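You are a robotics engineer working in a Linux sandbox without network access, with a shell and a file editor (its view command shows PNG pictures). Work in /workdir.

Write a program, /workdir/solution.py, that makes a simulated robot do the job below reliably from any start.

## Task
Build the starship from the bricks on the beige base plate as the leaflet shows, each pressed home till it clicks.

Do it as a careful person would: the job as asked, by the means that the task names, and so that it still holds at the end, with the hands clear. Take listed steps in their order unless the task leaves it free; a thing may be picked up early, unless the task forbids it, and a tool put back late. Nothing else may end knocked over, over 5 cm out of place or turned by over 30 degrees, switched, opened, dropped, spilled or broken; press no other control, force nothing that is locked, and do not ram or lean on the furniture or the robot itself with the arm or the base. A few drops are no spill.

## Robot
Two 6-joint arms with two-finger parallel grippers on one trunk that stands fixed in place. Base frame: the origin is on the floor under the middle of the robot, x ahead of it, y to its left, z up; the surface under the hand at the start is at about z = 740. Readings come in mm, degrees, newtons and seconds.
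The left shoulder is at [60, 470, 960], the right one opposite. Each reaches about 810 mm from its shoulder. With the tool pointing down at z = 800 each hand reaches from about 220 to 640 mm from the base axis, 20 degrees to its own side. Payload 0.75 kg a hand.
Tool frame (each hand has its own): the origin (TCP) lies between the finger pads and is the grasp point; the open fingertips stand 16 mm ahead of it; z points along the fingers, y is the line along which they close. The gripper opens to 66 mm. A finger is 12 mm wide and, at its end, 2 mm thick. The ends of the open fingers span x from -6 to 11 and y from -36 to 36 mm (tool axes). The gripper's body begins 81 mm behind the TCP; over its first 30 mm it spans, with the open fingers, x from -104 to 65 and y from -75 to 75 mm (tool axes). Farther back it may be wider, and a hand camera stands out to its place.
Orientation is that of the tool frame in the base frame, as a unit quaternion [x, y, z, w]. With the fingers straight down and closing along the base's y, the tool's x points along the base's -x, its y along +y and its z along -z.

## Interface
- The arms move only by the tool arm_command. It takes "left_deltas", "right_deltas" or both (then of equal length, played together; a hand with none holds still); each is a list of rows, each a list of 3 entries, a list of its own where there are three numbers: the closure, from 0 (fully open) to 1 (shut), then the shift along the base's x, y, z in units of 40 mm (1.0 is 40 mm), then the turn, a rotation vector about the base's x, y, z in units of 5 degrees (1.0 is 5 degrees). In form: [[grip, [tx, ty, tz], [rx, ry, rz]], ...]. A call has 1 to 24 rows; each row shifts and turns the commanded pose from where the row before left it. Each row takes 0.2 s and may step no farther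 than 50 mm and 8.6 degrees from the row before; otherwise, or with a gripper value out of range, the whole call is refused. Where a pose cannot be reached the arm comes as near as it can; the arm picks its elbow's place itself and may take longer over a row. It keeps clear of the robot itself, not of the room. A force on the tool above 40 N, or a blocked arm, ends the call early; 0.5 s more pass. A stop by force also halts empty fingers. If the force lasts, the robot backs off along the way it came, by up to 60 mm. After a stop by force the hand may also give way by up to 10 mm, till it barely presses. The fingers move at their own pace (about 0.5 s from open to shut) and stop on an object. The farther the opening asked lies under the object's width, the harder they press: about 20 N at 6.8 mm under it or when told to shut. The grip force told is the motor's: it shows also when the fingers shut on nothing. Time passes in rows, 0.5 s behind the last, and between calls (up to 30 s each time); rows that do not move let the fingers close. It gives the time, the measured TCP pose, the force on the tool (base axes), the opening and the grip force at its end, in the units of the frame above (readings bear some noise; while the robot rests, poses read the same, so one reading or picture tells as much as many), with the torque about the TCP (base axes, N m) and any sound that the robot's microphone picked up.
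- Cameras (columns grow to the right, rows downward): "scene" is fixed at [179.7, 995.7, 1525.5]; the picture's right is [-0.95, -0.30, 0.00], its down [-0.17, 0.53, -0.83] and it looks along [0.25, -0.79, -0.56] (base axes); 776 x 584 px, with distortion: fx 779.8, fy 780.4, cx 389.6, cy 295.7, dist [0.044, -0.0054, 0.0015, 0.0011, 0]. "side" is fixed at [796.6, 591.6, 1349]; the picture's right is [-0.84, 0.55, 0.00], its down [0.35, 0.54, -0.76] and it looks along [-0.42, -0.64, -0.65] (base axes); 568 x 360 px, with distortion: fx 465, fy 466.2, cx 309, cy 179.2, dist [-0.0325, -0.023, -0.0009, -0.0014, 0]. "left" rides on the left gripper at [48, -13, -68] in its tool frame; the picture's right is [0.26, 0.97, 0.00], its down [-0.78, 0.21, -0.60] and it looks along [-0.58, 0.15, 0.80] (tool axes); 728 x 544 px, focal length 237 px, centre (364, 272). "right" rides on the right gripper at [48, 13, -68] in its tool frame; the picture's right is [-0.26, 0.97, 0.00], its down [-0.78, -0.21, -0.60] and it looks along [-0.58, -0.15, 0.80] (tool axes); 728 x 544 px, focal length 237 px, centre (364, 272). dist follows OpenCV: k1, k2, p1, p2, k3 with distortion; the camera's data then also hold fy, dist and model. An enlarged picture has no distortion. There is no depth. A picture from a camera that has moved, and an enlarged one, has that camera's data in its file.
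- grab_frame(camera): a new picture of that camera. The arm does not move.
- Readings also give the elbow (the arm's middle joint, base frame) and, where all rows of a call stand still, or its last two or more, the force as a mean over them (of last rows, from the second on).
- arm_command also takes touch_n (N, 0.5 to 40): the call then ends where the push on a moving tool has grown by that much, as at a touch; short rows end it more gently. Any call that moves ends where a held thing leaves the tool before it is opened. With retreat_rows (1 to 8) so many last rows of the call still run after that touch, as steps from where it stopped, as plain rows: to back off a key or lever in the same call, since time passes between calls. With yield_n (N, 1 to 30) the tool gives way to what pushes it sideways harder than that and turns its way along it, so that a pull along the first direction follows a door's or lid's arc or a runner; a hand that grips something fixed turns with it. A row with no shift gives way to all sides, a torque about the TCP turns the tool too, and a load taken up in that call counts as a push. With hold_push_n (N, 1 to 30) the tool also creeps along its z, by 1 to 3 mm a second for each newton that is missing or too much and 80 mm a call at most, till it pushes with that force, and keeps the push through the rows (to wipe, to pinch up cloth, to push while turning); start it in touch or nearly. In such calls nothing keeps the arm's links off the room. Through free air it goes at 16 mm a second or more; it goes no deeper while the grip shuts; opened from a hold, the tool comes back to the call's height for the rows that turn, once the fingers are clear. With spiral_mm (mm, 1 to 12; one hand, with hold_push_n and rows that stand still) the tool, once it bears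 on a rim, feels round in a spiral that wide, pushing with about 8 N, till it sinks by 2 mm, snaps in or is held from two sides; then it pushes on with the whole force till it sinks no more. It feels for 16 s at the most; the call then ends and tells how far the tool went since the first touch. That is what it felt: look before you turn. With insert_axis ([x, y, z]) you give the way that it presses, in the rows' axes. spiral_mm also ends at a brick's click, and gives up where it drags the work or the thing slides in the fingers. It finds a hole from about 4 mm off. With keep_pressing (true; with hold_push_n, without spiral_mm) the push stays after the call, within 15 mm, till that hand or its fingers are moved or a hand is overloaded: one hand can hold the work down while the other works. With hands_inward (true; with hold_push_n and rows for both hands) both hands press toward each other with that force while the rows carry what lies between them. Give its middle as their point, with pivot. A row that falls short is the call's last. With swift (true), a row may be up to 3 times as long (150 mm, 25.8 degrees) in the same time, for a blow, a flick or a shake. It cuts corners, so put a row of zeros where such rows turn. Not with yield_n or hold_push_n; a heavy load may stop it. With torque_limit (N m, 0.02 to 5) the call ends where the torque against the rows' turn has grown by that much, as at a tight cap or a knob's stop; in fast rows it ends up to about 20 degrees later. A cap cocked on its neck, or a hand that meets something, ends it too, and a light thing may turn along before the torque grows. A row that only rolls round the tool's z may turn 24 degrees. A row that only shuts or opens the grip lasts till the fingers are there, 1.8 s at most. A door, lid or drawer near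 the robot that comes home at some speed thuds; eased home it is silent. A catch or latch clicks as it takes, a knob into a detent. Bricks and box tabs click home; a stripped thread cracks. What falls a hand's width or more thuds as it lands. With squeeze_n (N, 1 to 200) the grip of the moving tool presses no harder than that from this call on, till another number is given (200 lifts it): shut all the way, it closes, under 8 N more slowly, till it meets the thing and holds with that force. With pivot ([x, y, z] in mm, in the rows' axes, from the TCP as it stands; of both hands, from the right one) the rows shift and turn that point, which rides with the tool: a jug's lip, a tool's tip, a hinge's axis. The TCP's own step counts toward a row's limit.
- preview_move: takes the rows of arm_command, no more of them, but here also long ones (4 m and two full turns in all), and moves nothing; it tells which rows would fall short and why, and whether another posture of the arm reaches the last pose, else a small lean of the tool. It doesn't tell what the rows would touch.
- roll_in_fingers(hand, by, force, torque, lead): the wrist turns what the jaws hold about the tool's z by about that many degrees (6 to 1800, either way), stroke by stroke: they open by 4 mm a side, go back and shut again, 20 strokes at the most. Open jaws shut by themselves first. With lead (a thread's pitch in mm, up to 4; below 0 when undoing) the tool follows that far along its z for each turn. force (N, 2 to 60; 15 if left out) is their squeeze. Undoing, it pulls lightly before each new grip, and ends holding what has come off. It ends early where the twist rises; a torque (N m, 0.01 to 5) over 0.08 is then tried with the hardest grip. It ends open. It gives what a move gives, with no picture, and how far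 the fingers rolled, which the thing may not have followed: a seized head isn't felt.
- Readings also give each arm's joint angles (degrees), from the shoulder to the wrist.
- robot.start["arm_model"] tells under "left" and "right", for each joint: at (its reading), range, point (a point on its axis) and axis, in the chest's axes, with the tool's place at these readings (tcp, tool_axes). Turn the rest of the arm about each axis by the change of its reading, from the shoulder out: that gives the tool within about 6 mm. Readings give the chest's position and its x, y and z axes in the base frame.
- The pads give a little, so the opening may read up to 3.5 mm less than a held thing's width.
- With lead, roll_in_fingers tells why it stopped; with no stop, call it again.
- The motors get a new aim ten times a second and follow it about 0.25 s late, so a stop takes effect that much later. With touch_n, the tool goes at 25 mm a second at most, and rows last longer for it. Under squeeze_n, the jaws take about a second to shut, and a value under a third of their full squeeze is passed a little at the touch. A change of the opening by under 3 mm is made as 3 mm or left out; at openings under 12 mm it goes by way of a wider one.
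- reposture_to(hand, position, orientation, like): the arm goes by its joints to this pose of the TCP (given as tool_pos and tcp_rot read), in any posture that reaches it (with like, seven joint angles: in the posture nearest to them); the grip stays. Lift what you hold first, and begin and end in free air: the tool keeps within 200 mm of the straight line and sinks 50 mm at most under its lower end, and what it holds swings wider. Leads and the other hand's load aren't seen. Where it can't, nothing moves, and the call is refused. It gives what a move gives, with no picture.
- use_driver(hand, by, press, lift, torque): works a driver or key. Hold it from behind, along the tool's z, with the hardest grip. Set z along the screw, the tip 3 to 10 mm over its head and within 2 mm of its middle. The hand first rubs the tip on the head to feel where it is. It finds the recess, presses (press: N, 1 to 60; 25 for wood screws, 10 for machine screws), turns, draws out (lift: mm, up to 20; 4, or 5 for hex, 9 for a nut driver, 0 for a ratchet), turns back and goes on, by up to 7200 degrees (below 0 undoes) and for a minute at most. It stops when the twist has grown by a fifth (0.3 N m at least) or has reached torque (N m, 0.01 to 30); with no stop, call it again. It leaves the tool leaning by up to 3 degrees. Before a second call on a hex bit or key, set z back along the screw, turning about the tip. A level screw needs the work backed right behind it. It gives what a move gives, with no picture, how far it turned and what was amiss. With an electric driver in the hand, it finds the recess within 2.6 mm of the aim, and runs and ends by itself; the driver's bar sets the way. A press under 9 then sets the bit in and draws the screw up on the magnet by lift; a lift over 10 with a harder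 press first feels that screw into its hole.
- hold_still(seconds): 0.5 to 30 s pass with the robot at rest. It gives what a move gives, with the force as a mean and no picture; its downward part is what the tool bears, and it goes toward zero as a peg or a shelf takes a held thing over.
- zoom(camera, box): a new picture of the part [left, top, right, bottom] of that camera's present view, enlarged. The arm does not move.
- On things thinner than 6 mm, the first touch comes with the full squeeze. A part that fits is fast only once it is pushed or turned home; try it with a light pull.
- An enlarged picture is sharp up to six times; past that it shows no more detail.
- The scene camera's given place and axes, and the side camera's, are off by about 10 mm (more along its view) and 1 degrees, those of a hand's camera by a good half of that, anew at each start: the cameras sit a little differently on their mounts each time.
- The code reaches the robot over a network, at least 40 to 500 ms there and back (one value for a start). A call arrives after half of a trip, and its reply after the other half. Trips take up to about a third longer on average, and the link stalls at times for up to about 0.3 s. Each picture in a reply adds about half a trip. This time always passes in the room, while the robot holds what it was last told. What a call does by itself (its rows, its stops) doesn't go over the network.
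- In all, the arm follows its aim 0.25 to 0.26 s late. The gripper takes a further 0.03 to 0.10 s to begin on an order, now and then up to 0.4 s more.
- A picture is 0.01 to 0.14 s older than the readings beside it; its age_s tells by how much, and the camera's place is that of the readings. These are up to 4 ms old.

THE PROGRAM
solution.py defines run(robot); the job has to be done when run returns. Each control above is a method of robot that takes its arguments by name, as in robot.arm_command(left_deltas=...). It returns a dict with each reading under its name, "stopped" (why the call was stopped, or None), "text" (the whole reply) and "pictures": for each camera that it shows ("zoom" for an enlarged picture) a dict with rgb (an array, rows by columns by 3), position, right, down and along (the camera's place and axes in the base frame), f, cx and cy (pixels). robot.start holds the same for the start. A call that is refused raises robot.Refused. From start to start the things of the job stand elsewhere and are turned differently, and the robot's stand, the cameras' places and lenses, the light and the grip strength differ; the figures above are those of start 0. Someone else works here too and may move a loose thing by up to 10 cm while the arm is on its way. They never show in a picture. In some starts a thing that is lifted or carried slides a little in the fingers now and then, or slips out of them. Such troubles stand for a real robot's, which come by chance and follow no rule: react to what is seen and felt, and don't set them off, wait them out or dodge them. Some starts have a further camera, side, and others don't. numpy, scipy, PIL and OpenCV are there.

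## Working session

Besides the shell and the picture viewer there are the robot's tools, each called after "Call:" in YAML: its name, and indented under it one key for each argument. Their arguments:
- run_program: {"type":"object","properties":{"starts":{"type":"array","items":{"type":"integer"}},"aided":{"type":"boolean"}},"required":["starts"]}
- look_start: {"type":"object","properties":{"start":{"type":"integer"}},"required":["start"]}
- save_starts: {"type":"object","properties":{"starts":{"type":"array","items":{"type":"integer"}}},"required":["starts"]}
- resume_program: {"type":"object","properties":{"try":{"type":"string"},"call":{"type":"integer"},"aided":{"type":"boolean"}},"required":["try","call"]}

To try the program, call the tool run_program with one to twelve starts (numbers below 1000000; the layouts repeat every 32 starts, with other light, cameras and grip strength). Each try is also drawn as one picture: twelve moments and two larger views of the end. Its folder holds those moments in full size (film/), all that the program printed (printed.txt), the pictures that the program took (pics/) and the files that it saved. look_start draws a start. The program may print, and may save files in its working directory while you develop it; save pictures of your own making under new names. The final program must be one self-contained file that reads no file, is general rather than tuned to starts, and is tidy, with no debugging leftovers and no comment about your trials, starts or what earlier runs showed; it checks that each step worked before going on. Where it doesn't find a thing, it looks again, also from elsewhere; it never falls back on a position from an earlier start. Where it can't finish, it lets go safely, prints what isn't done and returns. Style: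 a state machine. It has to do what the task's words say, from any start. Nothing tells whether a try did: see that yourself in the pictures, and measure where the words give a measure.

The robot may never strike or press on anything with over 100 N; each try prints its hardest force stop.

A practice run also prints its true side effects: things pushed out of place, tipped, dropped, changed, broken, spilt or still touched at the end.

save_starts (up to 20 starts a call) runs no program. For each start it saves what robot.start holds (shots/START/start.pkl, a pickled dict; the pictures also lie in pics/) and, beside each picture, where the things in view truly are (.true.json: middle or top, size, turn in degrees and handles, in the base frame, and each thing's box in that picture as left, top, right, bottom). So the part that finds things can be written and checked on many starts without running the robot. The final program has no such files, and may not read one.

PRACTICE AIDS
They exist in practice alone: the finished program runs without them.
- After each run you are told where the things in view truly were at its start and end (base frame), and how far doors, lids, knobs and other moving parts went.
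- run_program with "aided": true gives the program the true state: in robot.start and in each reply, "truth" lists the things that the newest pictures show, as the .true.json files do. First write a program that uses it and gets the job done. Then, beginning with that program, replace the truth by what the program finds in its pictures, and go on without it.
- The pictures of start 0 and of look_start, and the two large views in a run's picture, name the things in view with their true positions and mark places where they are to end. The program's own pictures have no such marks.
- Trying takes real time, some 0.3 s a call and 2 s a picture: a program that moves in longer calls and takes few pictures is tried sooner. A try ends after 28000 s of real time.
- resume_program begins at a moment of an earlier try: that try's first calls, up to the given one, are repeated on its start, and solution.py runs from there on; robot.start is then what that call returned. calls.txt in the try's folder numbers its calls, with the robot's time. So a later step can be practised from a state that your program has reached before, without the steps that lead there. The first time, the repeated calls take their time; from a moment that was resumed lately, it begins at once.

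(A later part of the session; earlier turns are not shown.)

Call:
run_program:
  starts: [66,77,99,103,104,106,112,113,119,121,123,125]
  aided: true

```text
start 66: the program ran to its end; ended at 4221 s after 1976 calls; force stops 3, the hardest at 48 N; side effects: none; picture: runs/036_start66/film.png
truly, at the start (base frame, mm): beige base plate middle [504.0, 32.0, 751.0], turned -106.0 degrees; dark grey two-by-four brick middle [665.0, 140.0, 752.0], turned -56.0 degrees; dark grey two-by-four brick middle [636.0, -96.0, 755.0], turned 94.0 degrees; white two-by-three sloped brick middle [533.0, -259.0, 755.0], turned 84.0 degrees; white two-by-four brick middle [404.0, 54.0, 755.0], turned -3.0 degrees; white two-by-four brick middle [466.0, -93.0, 755.0], turned 81.0 degrees; red two-by-two sloped brick middle [494.0, 176.0, 755.0], turned 132.0 degrees; red two-by-two sloped brick middle [604.0, -20.0, 755.0], turned 100.0 degrees; grey two-by-six brick middle [437.0, -384.0, 746.0], turned 174.0 degrees; grey two-by-six brick middle [533.0, 170.0, 755.0], turned 87.0 degrees; black two-by-two brick middle [495.0, 237.0, 755.0], turned 155.0 degrees; white two-by-three brick middle [586.0, -253.0, 755.0], turned 160.0 degrees; white two-by-two sloped brick middle [562.0, 299.0, 755.0], turned 98.0 degrees; black round brick middle [598.0, -87.0, 755.0], turned -118.0 degrees; black round brick middle [530.0, 238.0, 755.0], turned 95.0 degrees; red two-by-four brick middle [345.0, 219.0, 746.0], turned 143.0 degrees
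truly, at the end (base frame, mm): beige base plate middle [530.0, 32.0, 751.0], turned -115.0 degrees; dark grey two-by-four brick middle [537.0, 28.0, 758.0], turned -25.0 degrees; dark grey two-by-four brick middle [508.0, 42.0, 758.0], turned 155.0 degrees; white two-by-three sloped brick middle [551.0, 4.0, 760.0], turned -22.0 degrees; white two-by-four brick middle [525.0, 78.0, 758.0], turned -25.0 degrees; white two-by-four brick middle [491.0, 5.0, 758.0], turned 155.0 degrees; red two-by-two sloped brick middle [547.0, 68.0, 758.0], turned -25.0 degrees; red two-by-two sloped brick middle [532.0, 75.0, 777.0], turned -25.0 degrees; grey two-by-six brick middle [505.0, 17.0, 767.0], turned -115.0 degrees; grey two-by-six brick middle [526.0, 60.0, 767.0], turned 65.0 degrees; black two-by-two brick middle [501.0, 45.0, 767.0], turned 155.0 degrees; white two-by-three brick middle [534.0, 30.0, 767.0], turned 155.0 degrees; white two-by-two sloped brick middle [552.0, 22.0, 767.0], turned -25.0 degrees; black round brick middle [484.0, 9.0, 767.0], turned -115.0 degrees; black round brick middle [518.0, 81.0, 767.0], turned 65.0 degrees; red two-by-four brick middle [515.0, 38.0, 777.0], turned 155.0 degrees
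built 18 t=4220 real=7615 grasp=41 missed=2 set_down=15 dropped=5 lost=7 search=3 regrip=0 land=25 hook=76 level=23 press=17 lift_off=8 tug=2 tamp=16 stop=3

start 77: the program ran to its end; ended at 3096 s after 1682 calls; force stops 0; side effects: none; picture: runs/036_start77/film.png
truly, at the start (base frame, mm): beige base plate middle [467.0, -60.0, 751.0], turned -102.0 degrees; dark grey two-by-four brick middle [340.0, -38.0, 755.0], turned -11.0 degrees; dark grey two-by-four brick middle [636.0, 65.0, 746.0], turned 90.0 degrees; white two-by-three sloped brick middle [287.0, -265.0, 746.0], turned -47.0 degrees; white two-by-four brick middle [530.0, -251.0, 755.0], turned 87.0 degrees; white two-by-four brick middle [585.0, -178.0, 755.0], turned 82.0 degrees; red two-by-two sloped brick middle [429.0, 124.0, 755.0], turned -92.0 degrees; red two-by-two sloped brick middle [281.0, -216.0, 746.0], turned -19.0 degrees; grey two-by-six brick middle [303.0, -119.0, 746.0], turned -85.0 degrees; grey two-by-six brick middle [483.0, 120.0, 755.0], turned 87.0 degrees; black two-by-two brick middle [427.0, 171.0, 755.0], turned -90.0 degrees; white two-by-three brick middle [533.0, -307.0, 755.0], turned -31.0 degrees; white two-by-two sloped brick middle [517.0, 160.0, 755.0], turned -99.0 degrees; black round brick middle [324.0, -386.0, 746.0], turned -85.0 degrees; black round brick middle [480.0, 188.0, 755.0], turned 95.0 degrees; red two-by-four brick middle [554.0, 40.0, 755.0], turned -175.0 degrees
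truly, at the end (base frame, mm): beige base plate middle [481.0, -64.0, 751.0], turned -97.0 degrees; dark grey two-by-four brick middle [478.0, -88.0, 758.0], turned 83.0 degrees; dark grey two-by-four brick middle [482.0, -56.0, 758.0], turned 83.0 degrees; white two-by-three sloped brick middle [486.0, -28.0, 758.0], turned 83.0 degrees; white two-by-four brick middle [438.0, -83.0, 758.0], turned 83.0 degrees; white two-by-four brick middle [518.0, -93.0, 758.0], turned 83.0 degrees; red two-by-two sloped brick middle [501.0, -40.0, 762.0], turned -97.0 degrees; red two-by-two sloped brick middle [441.0, -59.0, 758.0], turned 83.0 degrees; grey two-by-six brick middle [503.0, -83.0, 767.0], turned -7.0 degrees; grey two-by-six brick middle [455.0, -77.0, 767.0], turned -7.0 degrees; black two-by-two brick middle [477.0, -96.0, 767.0], turned -97.0 degrees; white two-by-three brick middle [482.0, -60.0, 767.0], turned 83.0 degrees; white two-by-two sloped brick middle [484.0, -40.0, 767.0], turned 83.0 degrees; black round brick middle [437.0, -91.0, 768.0], turned -7.0 degrees; black round brick middle [517.0, -101.0, 767.0], turned 173.0 degrees; red two-by-four brick middle [479.0, -80.0, 777.0], turned 83.0 degrees
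EXC choose  2684, in _
    if t - PROGRESS[1] > (800 if n else 1100): raise RuntimeError('no progress')
                                               ^^^^^^^^^^^^^^^^^^^^^^^^^^^^^^^^^
RuntimeError: no progress

CRASH , self, *a, **k)
                                 ~^^^^^^^^^^^^^^^^^^^^^^
  File "solution.py", line 2684, in _
    if t - PROGRESS[1] > (800 if n else 1100): raise RuntimeError('no progress')
                                               ^^^^^^^^^^^^^^^^^^^^^^^^^^^^^^^^^
RuntimeError: no progress

built 17 t=3096 real=6091 grasp=37 missed=0 set_down=15 dropped=5 lost=6 search=2 regrip=0 land=17 hook=47 level=17 press=17 lift_off=0 tug=0 tamp=12 stop=0

start 99: the program ran to its end; ended at 2652 s after 1550 calls; force stops 0; side effects: none; picture: runs/036_start99/film.png
truly, at the start (base frame, mm): beige base plate middle [485.0, -82.0, 751.0], turned -76.0 degrees; dark grey two-by-four brick middle [477.0, -351.0, 755.0], turned -144.0 degrees; dark grey two-by-four brick middle [560.0, -274.0, 755.0], turned -43.0 degrees; white two-by-three sloped brick middle [551.0, -359.0, 755.0], turned -70.0 degrees; white two-by-four brick middle [583.0, -176.0, 755.0], turned 133.0 degrees; white two-by-four brick middle [299.0, -357.0, 746.0], turned 27.0 degrees; red two-by-two sloped brick middle [429.0, 74.0, 755.0], turned -92.0 degrees; red two-by-two sloped brick middle [346.0, -252.0, 755.0], turned -125.0 degrees; grey two-by-six brick middle [301.0, -244.0, 746.0], turned -66.0 degrees; grey two-by-six brick middle [483.0, 70.0, 755.0], turned 87.0 degrees; black two-by-two brick middle [438.0, 133.0, 755.0], turned 139.0 degrees; white two-by-three brick middle [341.0, -106.0, 755.0], turned -141.0 degrees; white two-by-two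 sloped brick middle [373.0, -143.0, 755.0], turned 78.0 degrees; black round brick middle [577.0, -448.0, 746.0], turned -92.0 degrees; black round brick middle [480.0, 138.0, 755.0], turned 95.0 degrees; red two-by-four brick middle [590.0, 110.0, 755.0], turned 114.0 degrees
truly, at the end (base frame, mm): beige base plate middle [491.0, -72.0, 751.0], turned -81.0 degrees; dark grey two-by-four brick middle [467.0, -76.0, 758.0], turned -171.0 degrees; dark grey two-by-four brick middle [499.0, -71.0, 758.0], turned 9.0 degrees; white two-by-three sloped brick middle [527.0, -66.0, 758.0], turned 9.0 degrees; white two-by-four brick middle [461.0, -36.0, 758.0], turned -171.0 degrees; white two-by-four brick middle [474.0, -115.0, 758.0], turned 9.0 degrees; red two-by-two sloped brick middle [485.0, -32.0, 758.0], turned 9.0 degrees; red two-by-two sloped brick middle [498.0, -111.0, 758.0], turned 9.0 degrees; grey two-by-six brick middle [479.0, -98.0, 767.0], turned 99.0 degrees; grey two-by-six brick middle [471.0, -51.0, 767.0], turned 99.0 degrees; black two-by-two brick middle [460.0, -77.0, 767.0], turned 99.0 degrees; white two-by-three brick middle [495.0, -71.0, 767.0], turned -171.0 degrees; white two-by-two sloped brick middle [515.0, -68.0, 767.0], turned 9.0 degrees; black round brick middle [466.0, -117.0, 767.0], turned -81.0 degrees; black round brick middle [453.0, -38.0, 768.0], turned -171.0 degrees; red two-by-four brick middle [475.0, -75.0, 777.0], turned 9.0 degrees
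built 19 t=2651 real=4683 grasp=41 missed=3 set_down=14 dropped=5 lost=12 search=1 regrip=0 land=20 hook=50 level=19 press=19 lift_off=1 tug=0 tamp=11 stop=0

start 103: the program ran to its end; ended at 667 s after 411 calls; force stops 0; side effects: courier is still touched; picture: runs/036_start103/film.png
truly, at the start (base frame, mm): beige base plate middle [462.0, -40.0, 751.0], turned -88.0 degrees; dark grey two-by-four brick middle [293.0, 98.0, 746.0], turned -68.0 degrees; dark grey two-by-four brick middle [482.0, 48.0, 755.0], turned -172.0 degrees; white two-by-three sloped brick middle [523.0, -229.0, 755.0], turned -148.0 degrees; white two-by-four brick middle [586.0, -395.0, 746.0], turned 37.0 degrees; white two-by-four brick middle [350.0, -77.0, 755.0], turned -169.0 degrees; red two-by-two sloped brick middle [449.0, 121.0, 755.0], turned 10.0 degrees; red two-by-two sloped brick middle [377.0, -21.0, 755.0], turned -19.0 degrees; grey two-by-six brick middle [516.0, -426.0, 746.0], turned -175.0 degrees; grey two-by-six brick middle [483.0, 120.0, 755.0], turned 87.0 degrees; black two-by-two brick middle [415.0, 162.0, 755.0], turned -124.0 degrees; white two-by-three brick middle [346.0, -133.0, 755.0], turned 18.0 degrees; white two-by-two sloped brick middle [487.0, 356.0, 746.0], turned 112.0 degrees; black round brick middle [460.0, -281.0, 755.0], turned 156.0 degrees; black round brick middle [480.0, 188.0, 755.0], turned 95.0 degrees; red two-by-four brick middle [422.0, 352.0, 746.0], turned 6.0 degrees
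truly, at the end (base frame, mm): beige base plate middle [472.0, -114.0, 963.0], turned -12.0 degrees; dark grey two-by-four brick middle [467.0, -137.0, 972.0], turned -102.0 degrees; dark grey two-by-four brick middle [474.0, -106.0, 968.0], turned 78.0 degrees; white two-by-three sloped brick middle [480.0, -78.0, 965.0], turned 78.0 degrees; white two-by-four brick middle [507.0, -145.0, 973.0], turned 78.0 degrees; white two-by-four brick middle [483.0, -156.0, 975.0], turned -88.0 degrees; red two-by-two sloped brick middle [449.0, 121.0, 755.0], turned 10.0 degrees; red two-by-two sloped brick middle [377.0, -21.0, 755.0], turned -19.0 degrees; grey two-by-six brick middle [516.0, -426.0, 746.0], turned -175.0 degrees; grey two-by-six brick middle [483.0, 120.0, 755.0], turned 87.0 degrees; black two-by-two brick middle [415.0, 162.0, 755.0], turned -124.0 degrees; white two-by-three brick middle [346.0, -133.0, 755.0], turned 18.0 degrees; white two-by-two sloped brick middle [487.0, 356.0, 746.0], turned 112.0 degrees; black round brick middle [460.0, -281.0, 755.0], turned 156.0 degrees; black round brick middle [480.0, 188.0, 755.0], turned 95.0 degrees; red two-by-four brick middle [422.0, 352.0, 746.0], turned 6.0 degrees
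EXC approach            ~^^^^^^^^^^^^^^^^^^^^^^
  File "solution.py", line 2678, in _
    if r is None: raise RuntimeError('plate lost')
                  ^^^^^^^^^^^^^^^^^^^^^^^^^^^^^^^^
RuntimeError: plate lost

CRASH py", line 2522, in g
    def g(self, *a, **k): return f(inner, self, *a, **k)
                                 ~^^^^^^^^^^^^^^^^^^^^^^
  File "solution.py", line 2678, in _
    if r is None: raise RuntimeError('plate lost')
                  ^^^^^^^^^^^^^^^^^^^^^^^^^^^^^^^^
RuntimeError: plate lost

built 4 t=666 real=1573 grasp=9 missed=0 set_down=3 dropped=1 lost=1 search=0 regrip=0 land=4 hook=10 level=4 press=4 lift_off=0 tug=0 tamp=4 stop=0

start 104: the program ran to its end; ended at 2577 s after 1661 calls; force stops 1, the hardest at 49 N; side effects: none; picture: runs/036_start104/film.png
truly, at the start (base frame, mm): beige base plate middle [442.0, -139.0, 751.0], turned -170.0 degrees; dark grey two-by-four brick middle [369.0, -34.0, 755.0], turned -167.0 degrees; dark grey two-by-four brick middle [509.0, -390.0, 755.0], turned -138.0 degrees; white two-by-three sloped brick middle [296.0, -139.0, 746.0], turned -77.0 degrees; white two-by-four brick middle [533.0, 48.0, 755.0], turned 9.0 degrees; white two-by-four brick middle [382.0, -288.0, 755.0], turned -58.0 degrees; red two-by-two sloped brick middle [429.0, 24.0, 755.0], turned -92.0 degrees; red two-by-two sloped brick middle [512.0, -344.0, 755.0], turned -34.0 degrees; grey two-by-six brick middle [598.0, -113.0, 755.0], turned 155.0 degrees; grey two-by-six brick middle [483.0, 20.0, 755.0], turned 87.0 degrees; black two-by-two brick middle [437.0, 85.0, 755.0], turned -37.0 degrees; white two-by-three brick middle [387.0, -522.0, 746.0], turned 124.0 degrees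; white two-by-two sloped brick middle [355.0, -170.0, 755.0], turned 169.0 degrees; black round brick middle [559.0, -284.0, 755.0], turned 156.0 degrees; black round brick middle [480.0, 88.0, 755.0], turned 95.0 degrees; red two-by-four brick middle [502.0, 259.0, 746.0], turned -102.0 degrees
truly, at the end (base frame, mm): beige base plate middle [445.0, -134.0, 751.0], turned -172.0 degrees; dark grey two-by-four brick middle [422.0, -138.0, 758.0], turned -172.0 degrees; dark grey two-by-four brick middle [453.0, -133.0, 758.0], turned -172.0 degrees; white two-by-three sloped brick middle [481.0, -130.0, 758.0], turned 8.0 degrees; white two-by-four brick middle [427.0, -177.0, 758.0], turned 8.0 degrees; white two-by-four brick middle [416.0, -98.0, 758.0], turned 8.0 degrees; red two-by-two sloped brick middle [435.0, -176.0, 777.0], turned 8.0 degrees; red two-by-two sloped brick middle [451.0, -174.0, 758.0], turned 8.0 degrees; grey two-by-six brick middle [433.0, -160.0, 767.0], turned -82.0 degrees; grey two-by-six brick middle [426.0, -113.0, 767.0], turned 98.0 degrees; black two-by-two brick middle [414.0, -139.0, 767.0], turned -82.0 degrees; white two-by-three brick middle [449.0, -134.0, 767.0], turned -172.0 degrees; white two-by-two sloped brick middle [469.0, -131.0, 767.0], turned 8.0 degrees; black round brick middle [419.0, -178.0, 767.0], turned 98.0 degrees; black round brick middle [408.0, -99.0, 767.0], turned 8.0 degrees; red two-by-four brick middle [430.0, -137.0, 777.0], turned -172.0 degrees
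built 19 t=2577 real=5408 grasp=39 missed=0 set_down=16 dropped=4 lost=5 search=2 regrip=0 land=19 hook=50 level=19 press=19 lift_off=0 tug=0 tamp=19 stop=1

start 106: the program ran to its end; ended at 2636 s after 1492 calls; force stops 0; side effects: none; picture: runs/036_start106/film.png
truly, at the start (base frame, mm): beige base plate middle [506.0, -75.0, 751.0], turned -87.0 degrees; dark grey two-by-four brick middle [602.0, -111.0, 755.0], turned 97.0 degrees; dark grey two-by-four brick middle [555.0, -375.0, 755.0], turned 20.0 degrees; white two-by-three sloped brick middle [323.0, 8.0, 746.0], turned 96.0 degrees; white two-by-four brick middle [515.0, -232.0, 755.0], turned -34.0 degrees; white two-by-four brick middle [285.0, -113.0, 746.0], turned -169.0 degrees; red two-by-two sloped brick middle [429.0, 74.0, 755.0], turned -92.0 degrees; red two-by-two sloped brick middle [548.0, -327.0, 755.0], turned 172.0 degrees; grey two-by-six brick middle [308.0, -60.0, 746.0], turned 55.0 degrees; grey two-by-six brick middle [483.0, 70.0, 755.0], turned 87.0 degrees; black two-by-two brick middle [427.0, 112.0, 755.0], turned -52.0 degrees; white two-by-three brick middle [288.0, -333.0, 746.0], turned 30.0 degrees; white two-by-two sloped brick middle [407.0, -151.0, 755.0], turned 37.0 degrees; black round brick middle [321.0, -421.0, 746.0], turned 77.0 degrees; black round brick middle [480.0, 138.0, 755.0], turned 95.0 degrees; red two-by-four brick middle [377.0, -24.0, 755.0], turned 59.0 degrees
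truly, at the end (base frame, mm): beige base plate middle [487.0, -78.0, 751.0], turned -92.0 degrees; dark grey two-by-four brick middle [495.0, -79.0, 758.0], turned -2.0 degrees; dark grey two-by-four brick middle [463.0, -78.0, 758.0], turned -2.0 degrees; white two-by-three sloped brick middle [467.0, -78.0, 787.0], turned -2.0 degrees; white two-by-four brick middle [464.0, -38.0, 758.0], turned -2.0 degrees; white two-by-four brick middle [461.0, -118.0, 758.0], turned 178.0 degrees; red two-by-two sloped brick middle [485.0, -118.0, 758.0], turned -2.0 degrees; red two-by-two sloped brick middle [472.0, -38.0, 777.0], turned -2.0 degrees; grey two-by-six brick middle [470.0, -102.0, 767.0], turned 88.0 degrees; grey two-by-six brick middle [471.0, -54.0, 767.0], turned 88.0 degrees; black two-by-two brick middle [455.0, -77.0, 767.0], turned -92.0 degrees; white two-by-three brick middle [491.0, -78.0, 767.0], turned 178.0 degrees; white two-by-two sloped brick middle [511.0, -79.0, 767.0], turned -2.0 degrees; black round brick middle [453.0, -117.0, 767.0], turned 88.0 degrees; black round brick middle [456.0, -37.0, 767.0], turned 88.0 degrees; red two-by-four brick middle [471.0, -78.0, 777.0], turned -2.0 degrees
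built 19 t=2635 real=4988 grasp=38 missed=0 set_down=13 dropped=6 lost=7 search=1 regrip=0 land=19 hook=43 level=19 press=19 lift_off=0 tug=0 tamp=11 stop=1

start 112: the program ran to its end; ended at 3770 s after 1830 calls; force stops 0; side effects: none; picture: runs/036_start112/film.png
truly, at the start (base frame, mm): beige base plate middle [488.0, -48.0, 751.0], turned -90.0 degrees; dark grey two-by-four brick middle [434.0, -273.0, 755.0], turned -148.0 degrees; dark grey two-by-four brick middle [443.0, -322.0, 755.0], turned 71.0 degrees; white two-by-three sloped brick middle [377.0, -298.0, 755.0], turned -21.0 degrees; white two-by-four brick middle [566.0, -239.0, 755.0], turned 158.0 degrees; white two-by-four brick middle [482.0, -143.0, 755.0], turned -71.0 degrees; red two-by-two sloped brick middle [442.0, 129.0, 755.0], turned -163.0 degrees; red two-by-two sloped brick middle [582.0, -72.0, 755.0], turned -102.0 degrees; grey two-by-six brick middle [399.0, 85.0, 755.0], turned -34.0 degrees; grey two-by-six brick middle [508.0, 98.0, 755.0], turned 67.0 degrees; black two-by-two brick middle [427.0, 171.0, 755.0], turned -90.0 degrees; white two-by-three brick middle [600.0, -189.0, 755.0], turned -121.0 degrees; white two-by-two sloped brick middle [370.0, 240.0, 755.0], turned -169.0 degrees; black round brick middle [316.0, -127.0, 746.0], turned -72.0 degrees; black round brick middle [480.0, 188.0, 755.0], turned 95.0 degrees; red two-by-four brick middle [304.0, -47.0, 746.0], turned -89.0 degrees
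truly, at the end (base frame, mm): beige base plate middle [471.0, -41.0, 751.0], turned -92.0 degrees; dark grey two-by-four brick middle [447.0, -40.0, 758.0], turned 178.0 degrees; dark grey two-by-four brick middle [479.0, -41.0, 758.0], turned -2.0 degrees; white two-by-four brick middle [448.0, 0.0, 758.0], turned 178.0 degrees; white two-by-four brick middle [446.0, -80.0, 758.0], turned 178.0 degrees; red two-by-two sloped brick middle [472.0, -1.0, 758.0], turned -2.0 degrees; red two-by-two sloped brick middle [454.0, -80.0, 777.0], turned -2.0 degrees; grey two-by-six brick middle [454.0, -64.0, 767.0], turned -92.0 degrees; grey two-by-six brick middle [456.0, -16.0, 767.0], turned 88.0 degrees; black two-by-two brick middle [439.0, -39.0, 767.0], turned 178.0 degrees; white two-by-three brick middle [475.0, -41.0, 767.0], turned 178.0 degrees; white two-by-two sloped brick middle [495.0, -41.0, 768.0], turned -2.0 degrees; black round brick middle [438.0, -79.0, 767.0], turned -92.0 degrees; black round brick middle [440.0, 1.0, 767.0], turned -92.0 degrees; red two-by-four brick middle [455.0, -40.0, 777.0], turned 178.0 degrees; light blue two-by-two sloped brick middle [479.0, -41.0, 777.0], turned -2.0 degrees
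EXC choose  2684, in _
    if t - PROGRESS[1] > (800 if n else 1100): raise RuntimeError('no progress')
                                               ^^^^^^^^^^^^^^^^^^^^^^^^^^^^^^^^^
RuntimeError: no progress

CRASH , self, *a, **k)
                                 ~^^^^^^^^^^^^^^^^^^^^^^
  File "solution.py", line 2684, in _
    if t - PROGRESS[1] > (800 if n else 1100): raise RuntimeError('no progress')
                                               ^^^^^^^^^^^^^^^^^^^^^^^^^^^^^^^^^
RuntimeError: no progress

built 18 t=3769 real=7024 grasp=46 missed=4 set_down=18 dropped=7 lost=11 search=2 regrip=0 land=18 hook=49 level=18 press=18 lift_off=0 tug=0 tamp=12 stop=1

start 113: the program ran to its end; ended at 2078 s after 1306 calls; force stops 0; side effects: none; picture: runs/036_start113/film.png
truly, at the start (base frame, mm): beige base plate middle [509.0, -96.0, 751.0], turned -138.0 degrees; dark grey two-by-four brick middle [622.0, -47.0, 755.0], turned 81.0 degrees; dark grey two-by-four brick middle [330.0, -179.0, 746.0], turned -97.0 degrees; white two-by-three sloped brick middle [576.0, -227.0, 755.0], turned -85.0 degrees; white two-by-four brick middle [435.0, -202.0, 755.0], turned 179.0 degrees; white two-by-four brick middle [485.0, -256.0, 755.0], turned 110.0 degrees; red two-by-two sloped brick middle [500.0, 53.0, 755.0], turned -95.0 degrees; red two-by-two sloped brick middle [386.0, -90.0, 746.0], turned 171.0 degrees; grey two-by-six brick middle [480.0, -441.0, 752.0], turned 88.0 degrees; grey two-by-six brick middle [554.0, 46.0, 755.0], turned 85.0 degrees; black two-by-two brick middle [501.0, 100.0, 755.0], turned -93.0 degrees; white two-by-three brick middle [549.0, -421.0, 755.0], turned -70.0 degrees; white two-by-two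 sloped brick middle [599.0, 71.0, 755.0], turned -152.0 degrees; black round brick middle [627.0, -215.0, 755.0], turned 145.0 degrees; black round brick middle [555.0, 114.0, 755.0], turned 93.0 degrees; red two-by-four brick middle [639.0, 26.0, 755.0], turned 35.0 degrees
truly, at the end (base frame, mm): beige base plate middle [514.0, -106.0, 751.0], turned -138.0 degrees; dark grey two-by-four brick middle [519.0, -101.0, 758.0], turned 42.0 degrees; dark grey two-by-four brick middle [496.0, -122.0, 758.0], turned -138.0 degrees; white two-by-three sloped brick middle [576.0, -227.0, 755.0], turned -85.0 degrees; white two-by-four brick middle [469.0, -93.0, 758.0], turned -138.0 degrees; white two-by-four brick middle [523.0, -152.0, 758.0], turned 42.0 degrees; red two-by-two sloped brick middle [500.0, 52.0, 755.0], turned -95.0 degrees; red two-by-two sloped brick middle [487.0, -77.0, 758.0], turned 42.0 degrees; grey two-by-six brick middle [518.0, -135.0, 767.0], turned 132.0 degrees; grey two-by-six brick middle [486.0, -99.0, 767.0], turned -48.0 degrees; black two-by-two brick middle [490.0, -128.0, 767.0], turned -138.0 degrees; white two-by-three brick middle [516.0, -103.0, 767.0], turned 42.0 degrees; white two-by-two sloped brick middle [531.0, -90.0, 767.0], turned 42.0 degrees; black round brick middle [463.0, -98.0, 767.0], turned -48.0 degrees; black round brick middle [517.0, -157.0, 767.0], turned 42.0 degrees; red two-by-four brick middle [639.0, 26.0, 755.0], turned 35.0 degrees
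built 14 t=2077 real=4453 grasp=30 missed=0 set_down=12 dropped=4 lost=4 search=6 regrip=0 land=14 hook=33 level=14 press=14 lift_off=0 tug=0 tamp=11 stop=0

start 119: the program ran to its end; ended at 2533 s after 1542 calls; force stops 2, the hardest at 48 N; side effects: none; picture: runs/036_start119/film.png
truly, at the start (base frame, mm): beige base plate middle [462.0, 59.0, 751.0], turned -88.0 degrees; dark grey two-by-four brick middle [527.0, -197.0, 755.0], turned 96.0 degrees; dark grey two-by-four brick middle [308.0, -54.0, 746.0], turned 136.0 degrees; white two-by-three sloped brick middle [521.0, 146.0, 755.0], turned -21.0 degrees; white two-by-four brick middle [578.0, -90.0, 755.0], turned 19.0 degrees; white two-by-four brick middle [365.0, -75.0, 755.0], turned -154.0 degrees; red two-by-two sloped brick middle [429.0, 224.0, 755.0], turned -92.0 degrees; red two-by-two sloped brick middle [438.0, 167.0, 755.0], turned 170.0 degrees; grey two-by-six brick middle [597.0, 89.0, 755.0], turned -85.0 degrees; grey two-by-six brick middle [483.0, 220.0, 755.0], turned 87.0 degrees; black two-by-two brick middle [415.0, 276.0, 755.0], turned 103.0 degrees; white two-by-three brick middle [442.0, -312.0, 746.0], turned 84.0 degrees; white two-by-two sloped brick middle [291.0, 106.0, 746.0], turned -96.0 degrees; black round brick middle [549.0, 35.0, 755.0], turned 104.0 degrees; black round brick middle [480.0, 288.0, 755.0], turned 95.0 degrees; red two-by-four brick middle [492.0, 440.0, 746.0], turned -141.0 degrees
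truly, at the end (base frame, mm): beige base plate middle [468.0, 61.0, 751.0], turned -89.0 degrees; dark grey two-by-four brick middle [468.0, 53.0, 758.0], turned 91.0 degrees; dark grey two-by-four brick middle [467.0, 85.0, 758.0], turned 91.0 degrees; white two-by-three sloped brick middle [468.0, 25.0, 758.0], turned -89.0 degrees; white two-by-four brick middle [507.0, 86.0, 758.0], turned 91.0 degrees; white two-by-four brick middle [427.0, 85.0, 758.0], turned -89.0 degrees; red two-by-two sloped brick middle [507.0, 62.0, 758.0], turned -89.0 degrees; red two-by-two sloped brick middle [427.0, 77.0, 777.0], turned -89.0 degrees; grey two-by-six brick middle [491.0, 78.0, 767.0], turned 1.0 degrees; grey two-by-six brick middle [443.0, 77.0, 767.0], turned -179.0 degrees; black two-by-two brick middle [467.0, 93.0, 767.0], turned 91.0 degrees; white two-by-three brick middle [468.0, 57.0, 767.0], turned 91.0 degrees; white two-by-two sloped brick middle [468.0, 37.0, 767.0], turned -89.0 degrees; black round brick middle [427.0, 93.0, 767.0], turned 90.0 degrees; black round brick middle [507.0, 94.0, 767.0], turned -179.0 degrees; red two-by-four brick middle [467.0, 77.0, 777.0], turned 91.0 degrees
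built 19 t=2533 real=5304 grasp=35 missed=0 set_down=11 dropped=5 lost=5 search=1 regrip=0 land=22 hook=69 level=19 press=19 lift_off=3 tug=0 tamp=18 stop=2

start 121: the program ran to its end; ended at 2728 s after 1738 calls; force stops 0; side effects: none; picture: runs/036_start121/film.png
truly, at the start (base frame, mm): beige base plate middle [444.0, -18.0, 751.0], turned 82.0 degrees; dark grey two-by-four brick middle [448.0, -131.0, 755.0], turned -116.0 degrees; dark grey two-by-four brick middle [301.0, -280.0, 746.0], turned 121.0 degrees; white two-by-three sloped brick middle [602.0, -103.0, 755.0], turned -72.0 degrees; white two-by-four brick middle [327.0, -386.0, 746.0], turned 1.0 degrees; white two-by-four brick middle [542.0, -54.0, 755.0], turned 47.0 degrees; red two-by-two sloped brick middle [441.0, 122.0, 755.0], turned -92.0 degrees; red two-by-two sloped brick middle [350.0, -58.0, 755.0], turned 93.0 degrees; grey two-by-six brick middle [616.0, -173.0, 755.0], turned -49.0 degrees; grey two-by-six brick middle [471.0, 193.0, 755.0], turned -86.0 degrees; black two-by-two brick middle [439.0, 169.0, 755.0], turned -90.0 degrees; white two-by-three brick middle [306.0, -91.0, 746.0], turned -142.0 degrees; white two-by-two sloped brick middle [444.0, 353.0, 746.0], turned 89.0 degrees; black round brick middle [555.0, -184.0, 755.0], turned 76.0 degrees; black round brick middle [511.0, 175.0, 755.0], turned -116.0 degrees; red two-by-four brick middle [556.0, 157.0, 755.0], turned 129.0 degrees
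truly, at the end (base frame, mm): beige base plate middle [443.0, -40.0, 751.0], turned 87.0 degrees; dark grey two-by-four brick middle [442.0, -64.0, 758.0], turned -93.0 degrees; dark grey two-by-four brick middle [443.0, -32.0, 758.0], turned 87.0 degrees; white two-by-three sloped brick middle [442.0, -60.0, 787.0], turned 87.0 degrees; white two-by-four brick middle [402.0, -62.0, 758.0], turned 87.0 degrees; white two-by-four brick middle [482.0, -66.0, 758.0], turned 87.0 degrees; red two-by-two sloped brick middle [483.0, -42.0, 758.0], turned 87.0 degrees; red two-by-two sloped brick middle [403.0, -38.0, 758.0], turned 87.0 degrees; grey two-by-six brick middle [466.0, -57.0, 767.0], turned -3.0 degrees; grey two-by-six brick middle [418.0, -54.0, 767.0], turned 177.0 degrees; black two-by-two brick middle [441.0, -72.0, 767.0], turned -93.0 degrees; white two-by-three brick middle [443.0, -36.0, 767.0], turned -93.0 degrees; white two-by-two sloped brick middle [444.0, -16.0, 767.0], turned 87.0 degrees; black round brick middle [481.0, -74.0, 767.0], turned 177.0 degrees; black round brick middle [401.0, -70.0, 767.0], turned -93.0 degrees; red two-by-four brick middle [442.0, -56.0, 777.0], turned 87.0 degrees
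built 19 t=2728 real=6191 grasp=37 missed=0 set_down=13 dropped=5 lost=6 search=1 regrip=0 land=26 hook=87 level=21 press=20 lift_off=7 tug=0 tamp=15 stop=0

start 123: the program ran to its end; ended at 2602 s after 1634 calls; force stops 2, the hardest at 46 N; side effects: none; picture: runs/036_start123/film.png
truly, at the start (base frame, mm): beige base plate middle [506.0, -110.0, 751.0], turned -169.0 degrees; dark grey two-by-four brick middle [290.0, -34.0, 746.0], turned 138.0 degrees; dark grey two-by-four brick middle [617.0, -64.0, 752.0], turned -29.0 degrees; white two-by-three sloped brick middle [518.0, -200.0, 755.0], turned -98.0 degrees; white two-by-four brick middle [447.0, -216.0, 755.0], turned 141.0 degrees; white two-by-four brick middle [362.0, -162.0, 755.0], turned 54.0 degrees; red two-by-two sloped brick middle [426.0, 60.0, 755.0], turned 143.0 degrees; red two-by-two sloped brick middle [587.0, -209.0, 755.0], turned 62.0 degrees; grey two-by-six brick middle [397.0, -364.0, 755.0], turned -179.0 degrees; grey two-by-six brick middle [483.0, 70.0, 755.0], turned 87.0 degrees; black two-by-two brick middle [427.0, 121.0, 755.0], turned -90.0 degrees; white two-by-three brick middle [302.0, -304.0, 746.0], turned 84.0 degrees; white two-by-two sloped brick middle [289.0, 116.0, 746.0], turned -134.0 degrees; black round brick middle [296.0, -158.0, 746.0], turned 84.0 degrees; black round brick middle [480.0, 138.0, 755.0], turned 95.0 degrees; red two-by-four brick middle [522.0, 30.0, 755.0], turned -109.0 degrees
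truly, at the end (base frame, mm): beige base plate middle [444.0, -95.0, 751.0], turned -170.0 degrees; dark grey two-by-four brick middle [421.0, -99.0, 758.0], turned 10.0 degrees; dark grey two-by-four brick middle [452.0, -94.0, 758.0], turned 10.0 degrees; white two-by-three sloped brick middle [480.0, -89.0, 758.0], turned 10.0 degrees; white two-by-four brick middle [414.0, -60.0, 758.0], turned -170.0 degrees; white two-by-four brick middle [427.0, -139.0, 758.0], turned 10.0 degrees; red two-by-two sloped brick middle [435.0, -137.0, 777.0], turned 10.0 degrees; red two-by-two sloped brick middle [451.0, -135.0, 758.0], turned 10.0 degrees; grey two-by-six brick middle [425.0, -74.0, 767.0], turned -80.0 degrees; grey two-by-six brick middle [432.0, -121.0, 767.0], turned 100.0 degrees; black two-by-two brick middle [413.0, -101.0, 767.0], turned -171.0 degrees; white two-by-three brick middle [448.0, -94.0, 767.0], turned 10.0 degrees; white two-by-two sloped brick middle [468.0, -91.0, 767.0], turned 10.0 degrees; black round brick middle [419.0, -140.0, 767.0], turned 9.0 degrees; black round brick middle [406.0, -61.0, 767.0], turned 10.0 degrees; red two-by-four brick middle [428.0, -98.0, 777.0], turned -170.0 degrees
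built 19 t=2602 real=5006 grasp=37 missed=0 set_down=14 dropped=4 lost=5 search=1 regrip=0 land=19 hook=56 level=19 press=19 lift_off=0 tug=0 tamp=20 stop=2

start 125: the program ran to its end; ended at 2386 s after 1516 calls; force stops 1, the hardest at 51 N; side effects: none; picture: runs/036_start125/film.png
truly, at the start (base frame, mm): beige base plate middle [462.0, -41.0, 751.0], turned -88.0 degrees; dark grey two-by-four brick middle [350.0, -73.0, 755.0], turned -47.0 degrees; dark grey two-by-four brick middle [287.0, -265.0, 746.0], turned 115.0 degrees; white two-by-three sloped brick middle [538.0, -163.0, 755.0], turned -33.0 degrees; white two-by-four brick middle [604.0, -149.0, 755.0], turned 24.0 degrees; white two-by-four brick middle [429.0, -159.0, 755.0], turned -101.0 degrees; red two-by-two sloped brick middle [428.0, 146.0, 755.0], turned 125.0 degrees; red two-by-two sloped brick middle [451.0, -415.0, 746.0], turned -85.0 degrees; grey two-by-six brick middle [351.0, -410.0, 746.0], turned -172.0 degrees; grey two-by-six brick middle [486.0, 99.0, 755.0], turned 149.0 degrees; black two-by-two brick middle [507.0, 147.0, 755.0], turned 19.0 degrees; white two-by-three brick middle [299.0, -11.0, 746.0], turned -10.0 degrees; white two-by-two sloped brick middle [550.0, 65.0, 755.0], turned -7.0 degrees; black round brick middle [587.0, -248.0, 755.0], turned 107.0 degrees; black round brick middle [480.0, 188.0, 755.0], turned 95.0 degrees; red two-by-four brick middle [299.0, 108.0, 746.0], turned -121.0 degrees
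truly, at the end (base frame, mm): beige base plate middle [466.0, -36.0, 751.0], turned -90.0 degrees; dark grey two-by-four brick middle [474.0, -36.0, 758.0], turned -180.0 degrees; dark grey two-by-four brick middle [442.0, -36.0, 758.0], turned 0.0 degrees; white two-by-three sloped brick middle [502.0, -36.0, 758.0], turned 0.0 degrees; white two-by-four brick middle [442.0, 4.0, 758.0], turned 0.0 degrees; white two-by-four brick middle [442.0, -76.0, 758.0], turned -180.0 degrees; red two-by-two sloped brick middle [450.0, -76.0, 777.0], turned 0.0 degrees; red two-by-two sloped brick middle [466.0, -76.0, 758.0], turned 0.0 degrees; grey two-by-six brick middle [450.0, -60.0, 767.0], turned -90.0 degrees; grey two-by-six brick middle [450.0, -12.0, 767.0], turned 90.0 degrees; black two-by-two brick middle [434.0, -36.0, 767.0], turned 0.0 degrees; white two-by-three brick middle [470.0, -36.0, 767.0], turned 0.0 degrees; white two-by-two sloped brick middle [490.0, -36.0, 767.0], turned 0.0 degrees; black round brick middle [434.0, -76.0, 767.0], turned 0.0 degrees; black round brick middle [434.0, 4.0, 768.0], turned 90.0 degrees; red two-by-four brick middle [450.0, -36.0, 777.0], turned -180.0 degrees
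built 19 t=2386 real=5012 grasp=38 missed=0 set_down=13 dropped=5 lost=5 search=0 regrip=0 land=21 hook=59 level=21 press=21 lift_off=1 tug=0 tamp=16 stop=1
```

```bash
cd /workdir; ls; wc -l src/*.py; ls runs | tail -14
```

```text
__pycache__
build.sh
dev
leaflet.png
pics
runs
shots
solution.py
src
start0
truth.py
    91 src/a_base.py
   156 src/b_shapes.py
   259 src/c_picture.py
   391 src/d_arm.py
   233 src/e_finding.py
   394 src/f_chart.py
   323 src/g_plan.py
   641 src/h_build.py
  2488 total
035_start90
035_start92
036_start103
036_start104
036_start106
036_start112
036_start113
036_start119
036_start121
036_start123
036_start125
036_start66
036_start77
036_start99
```

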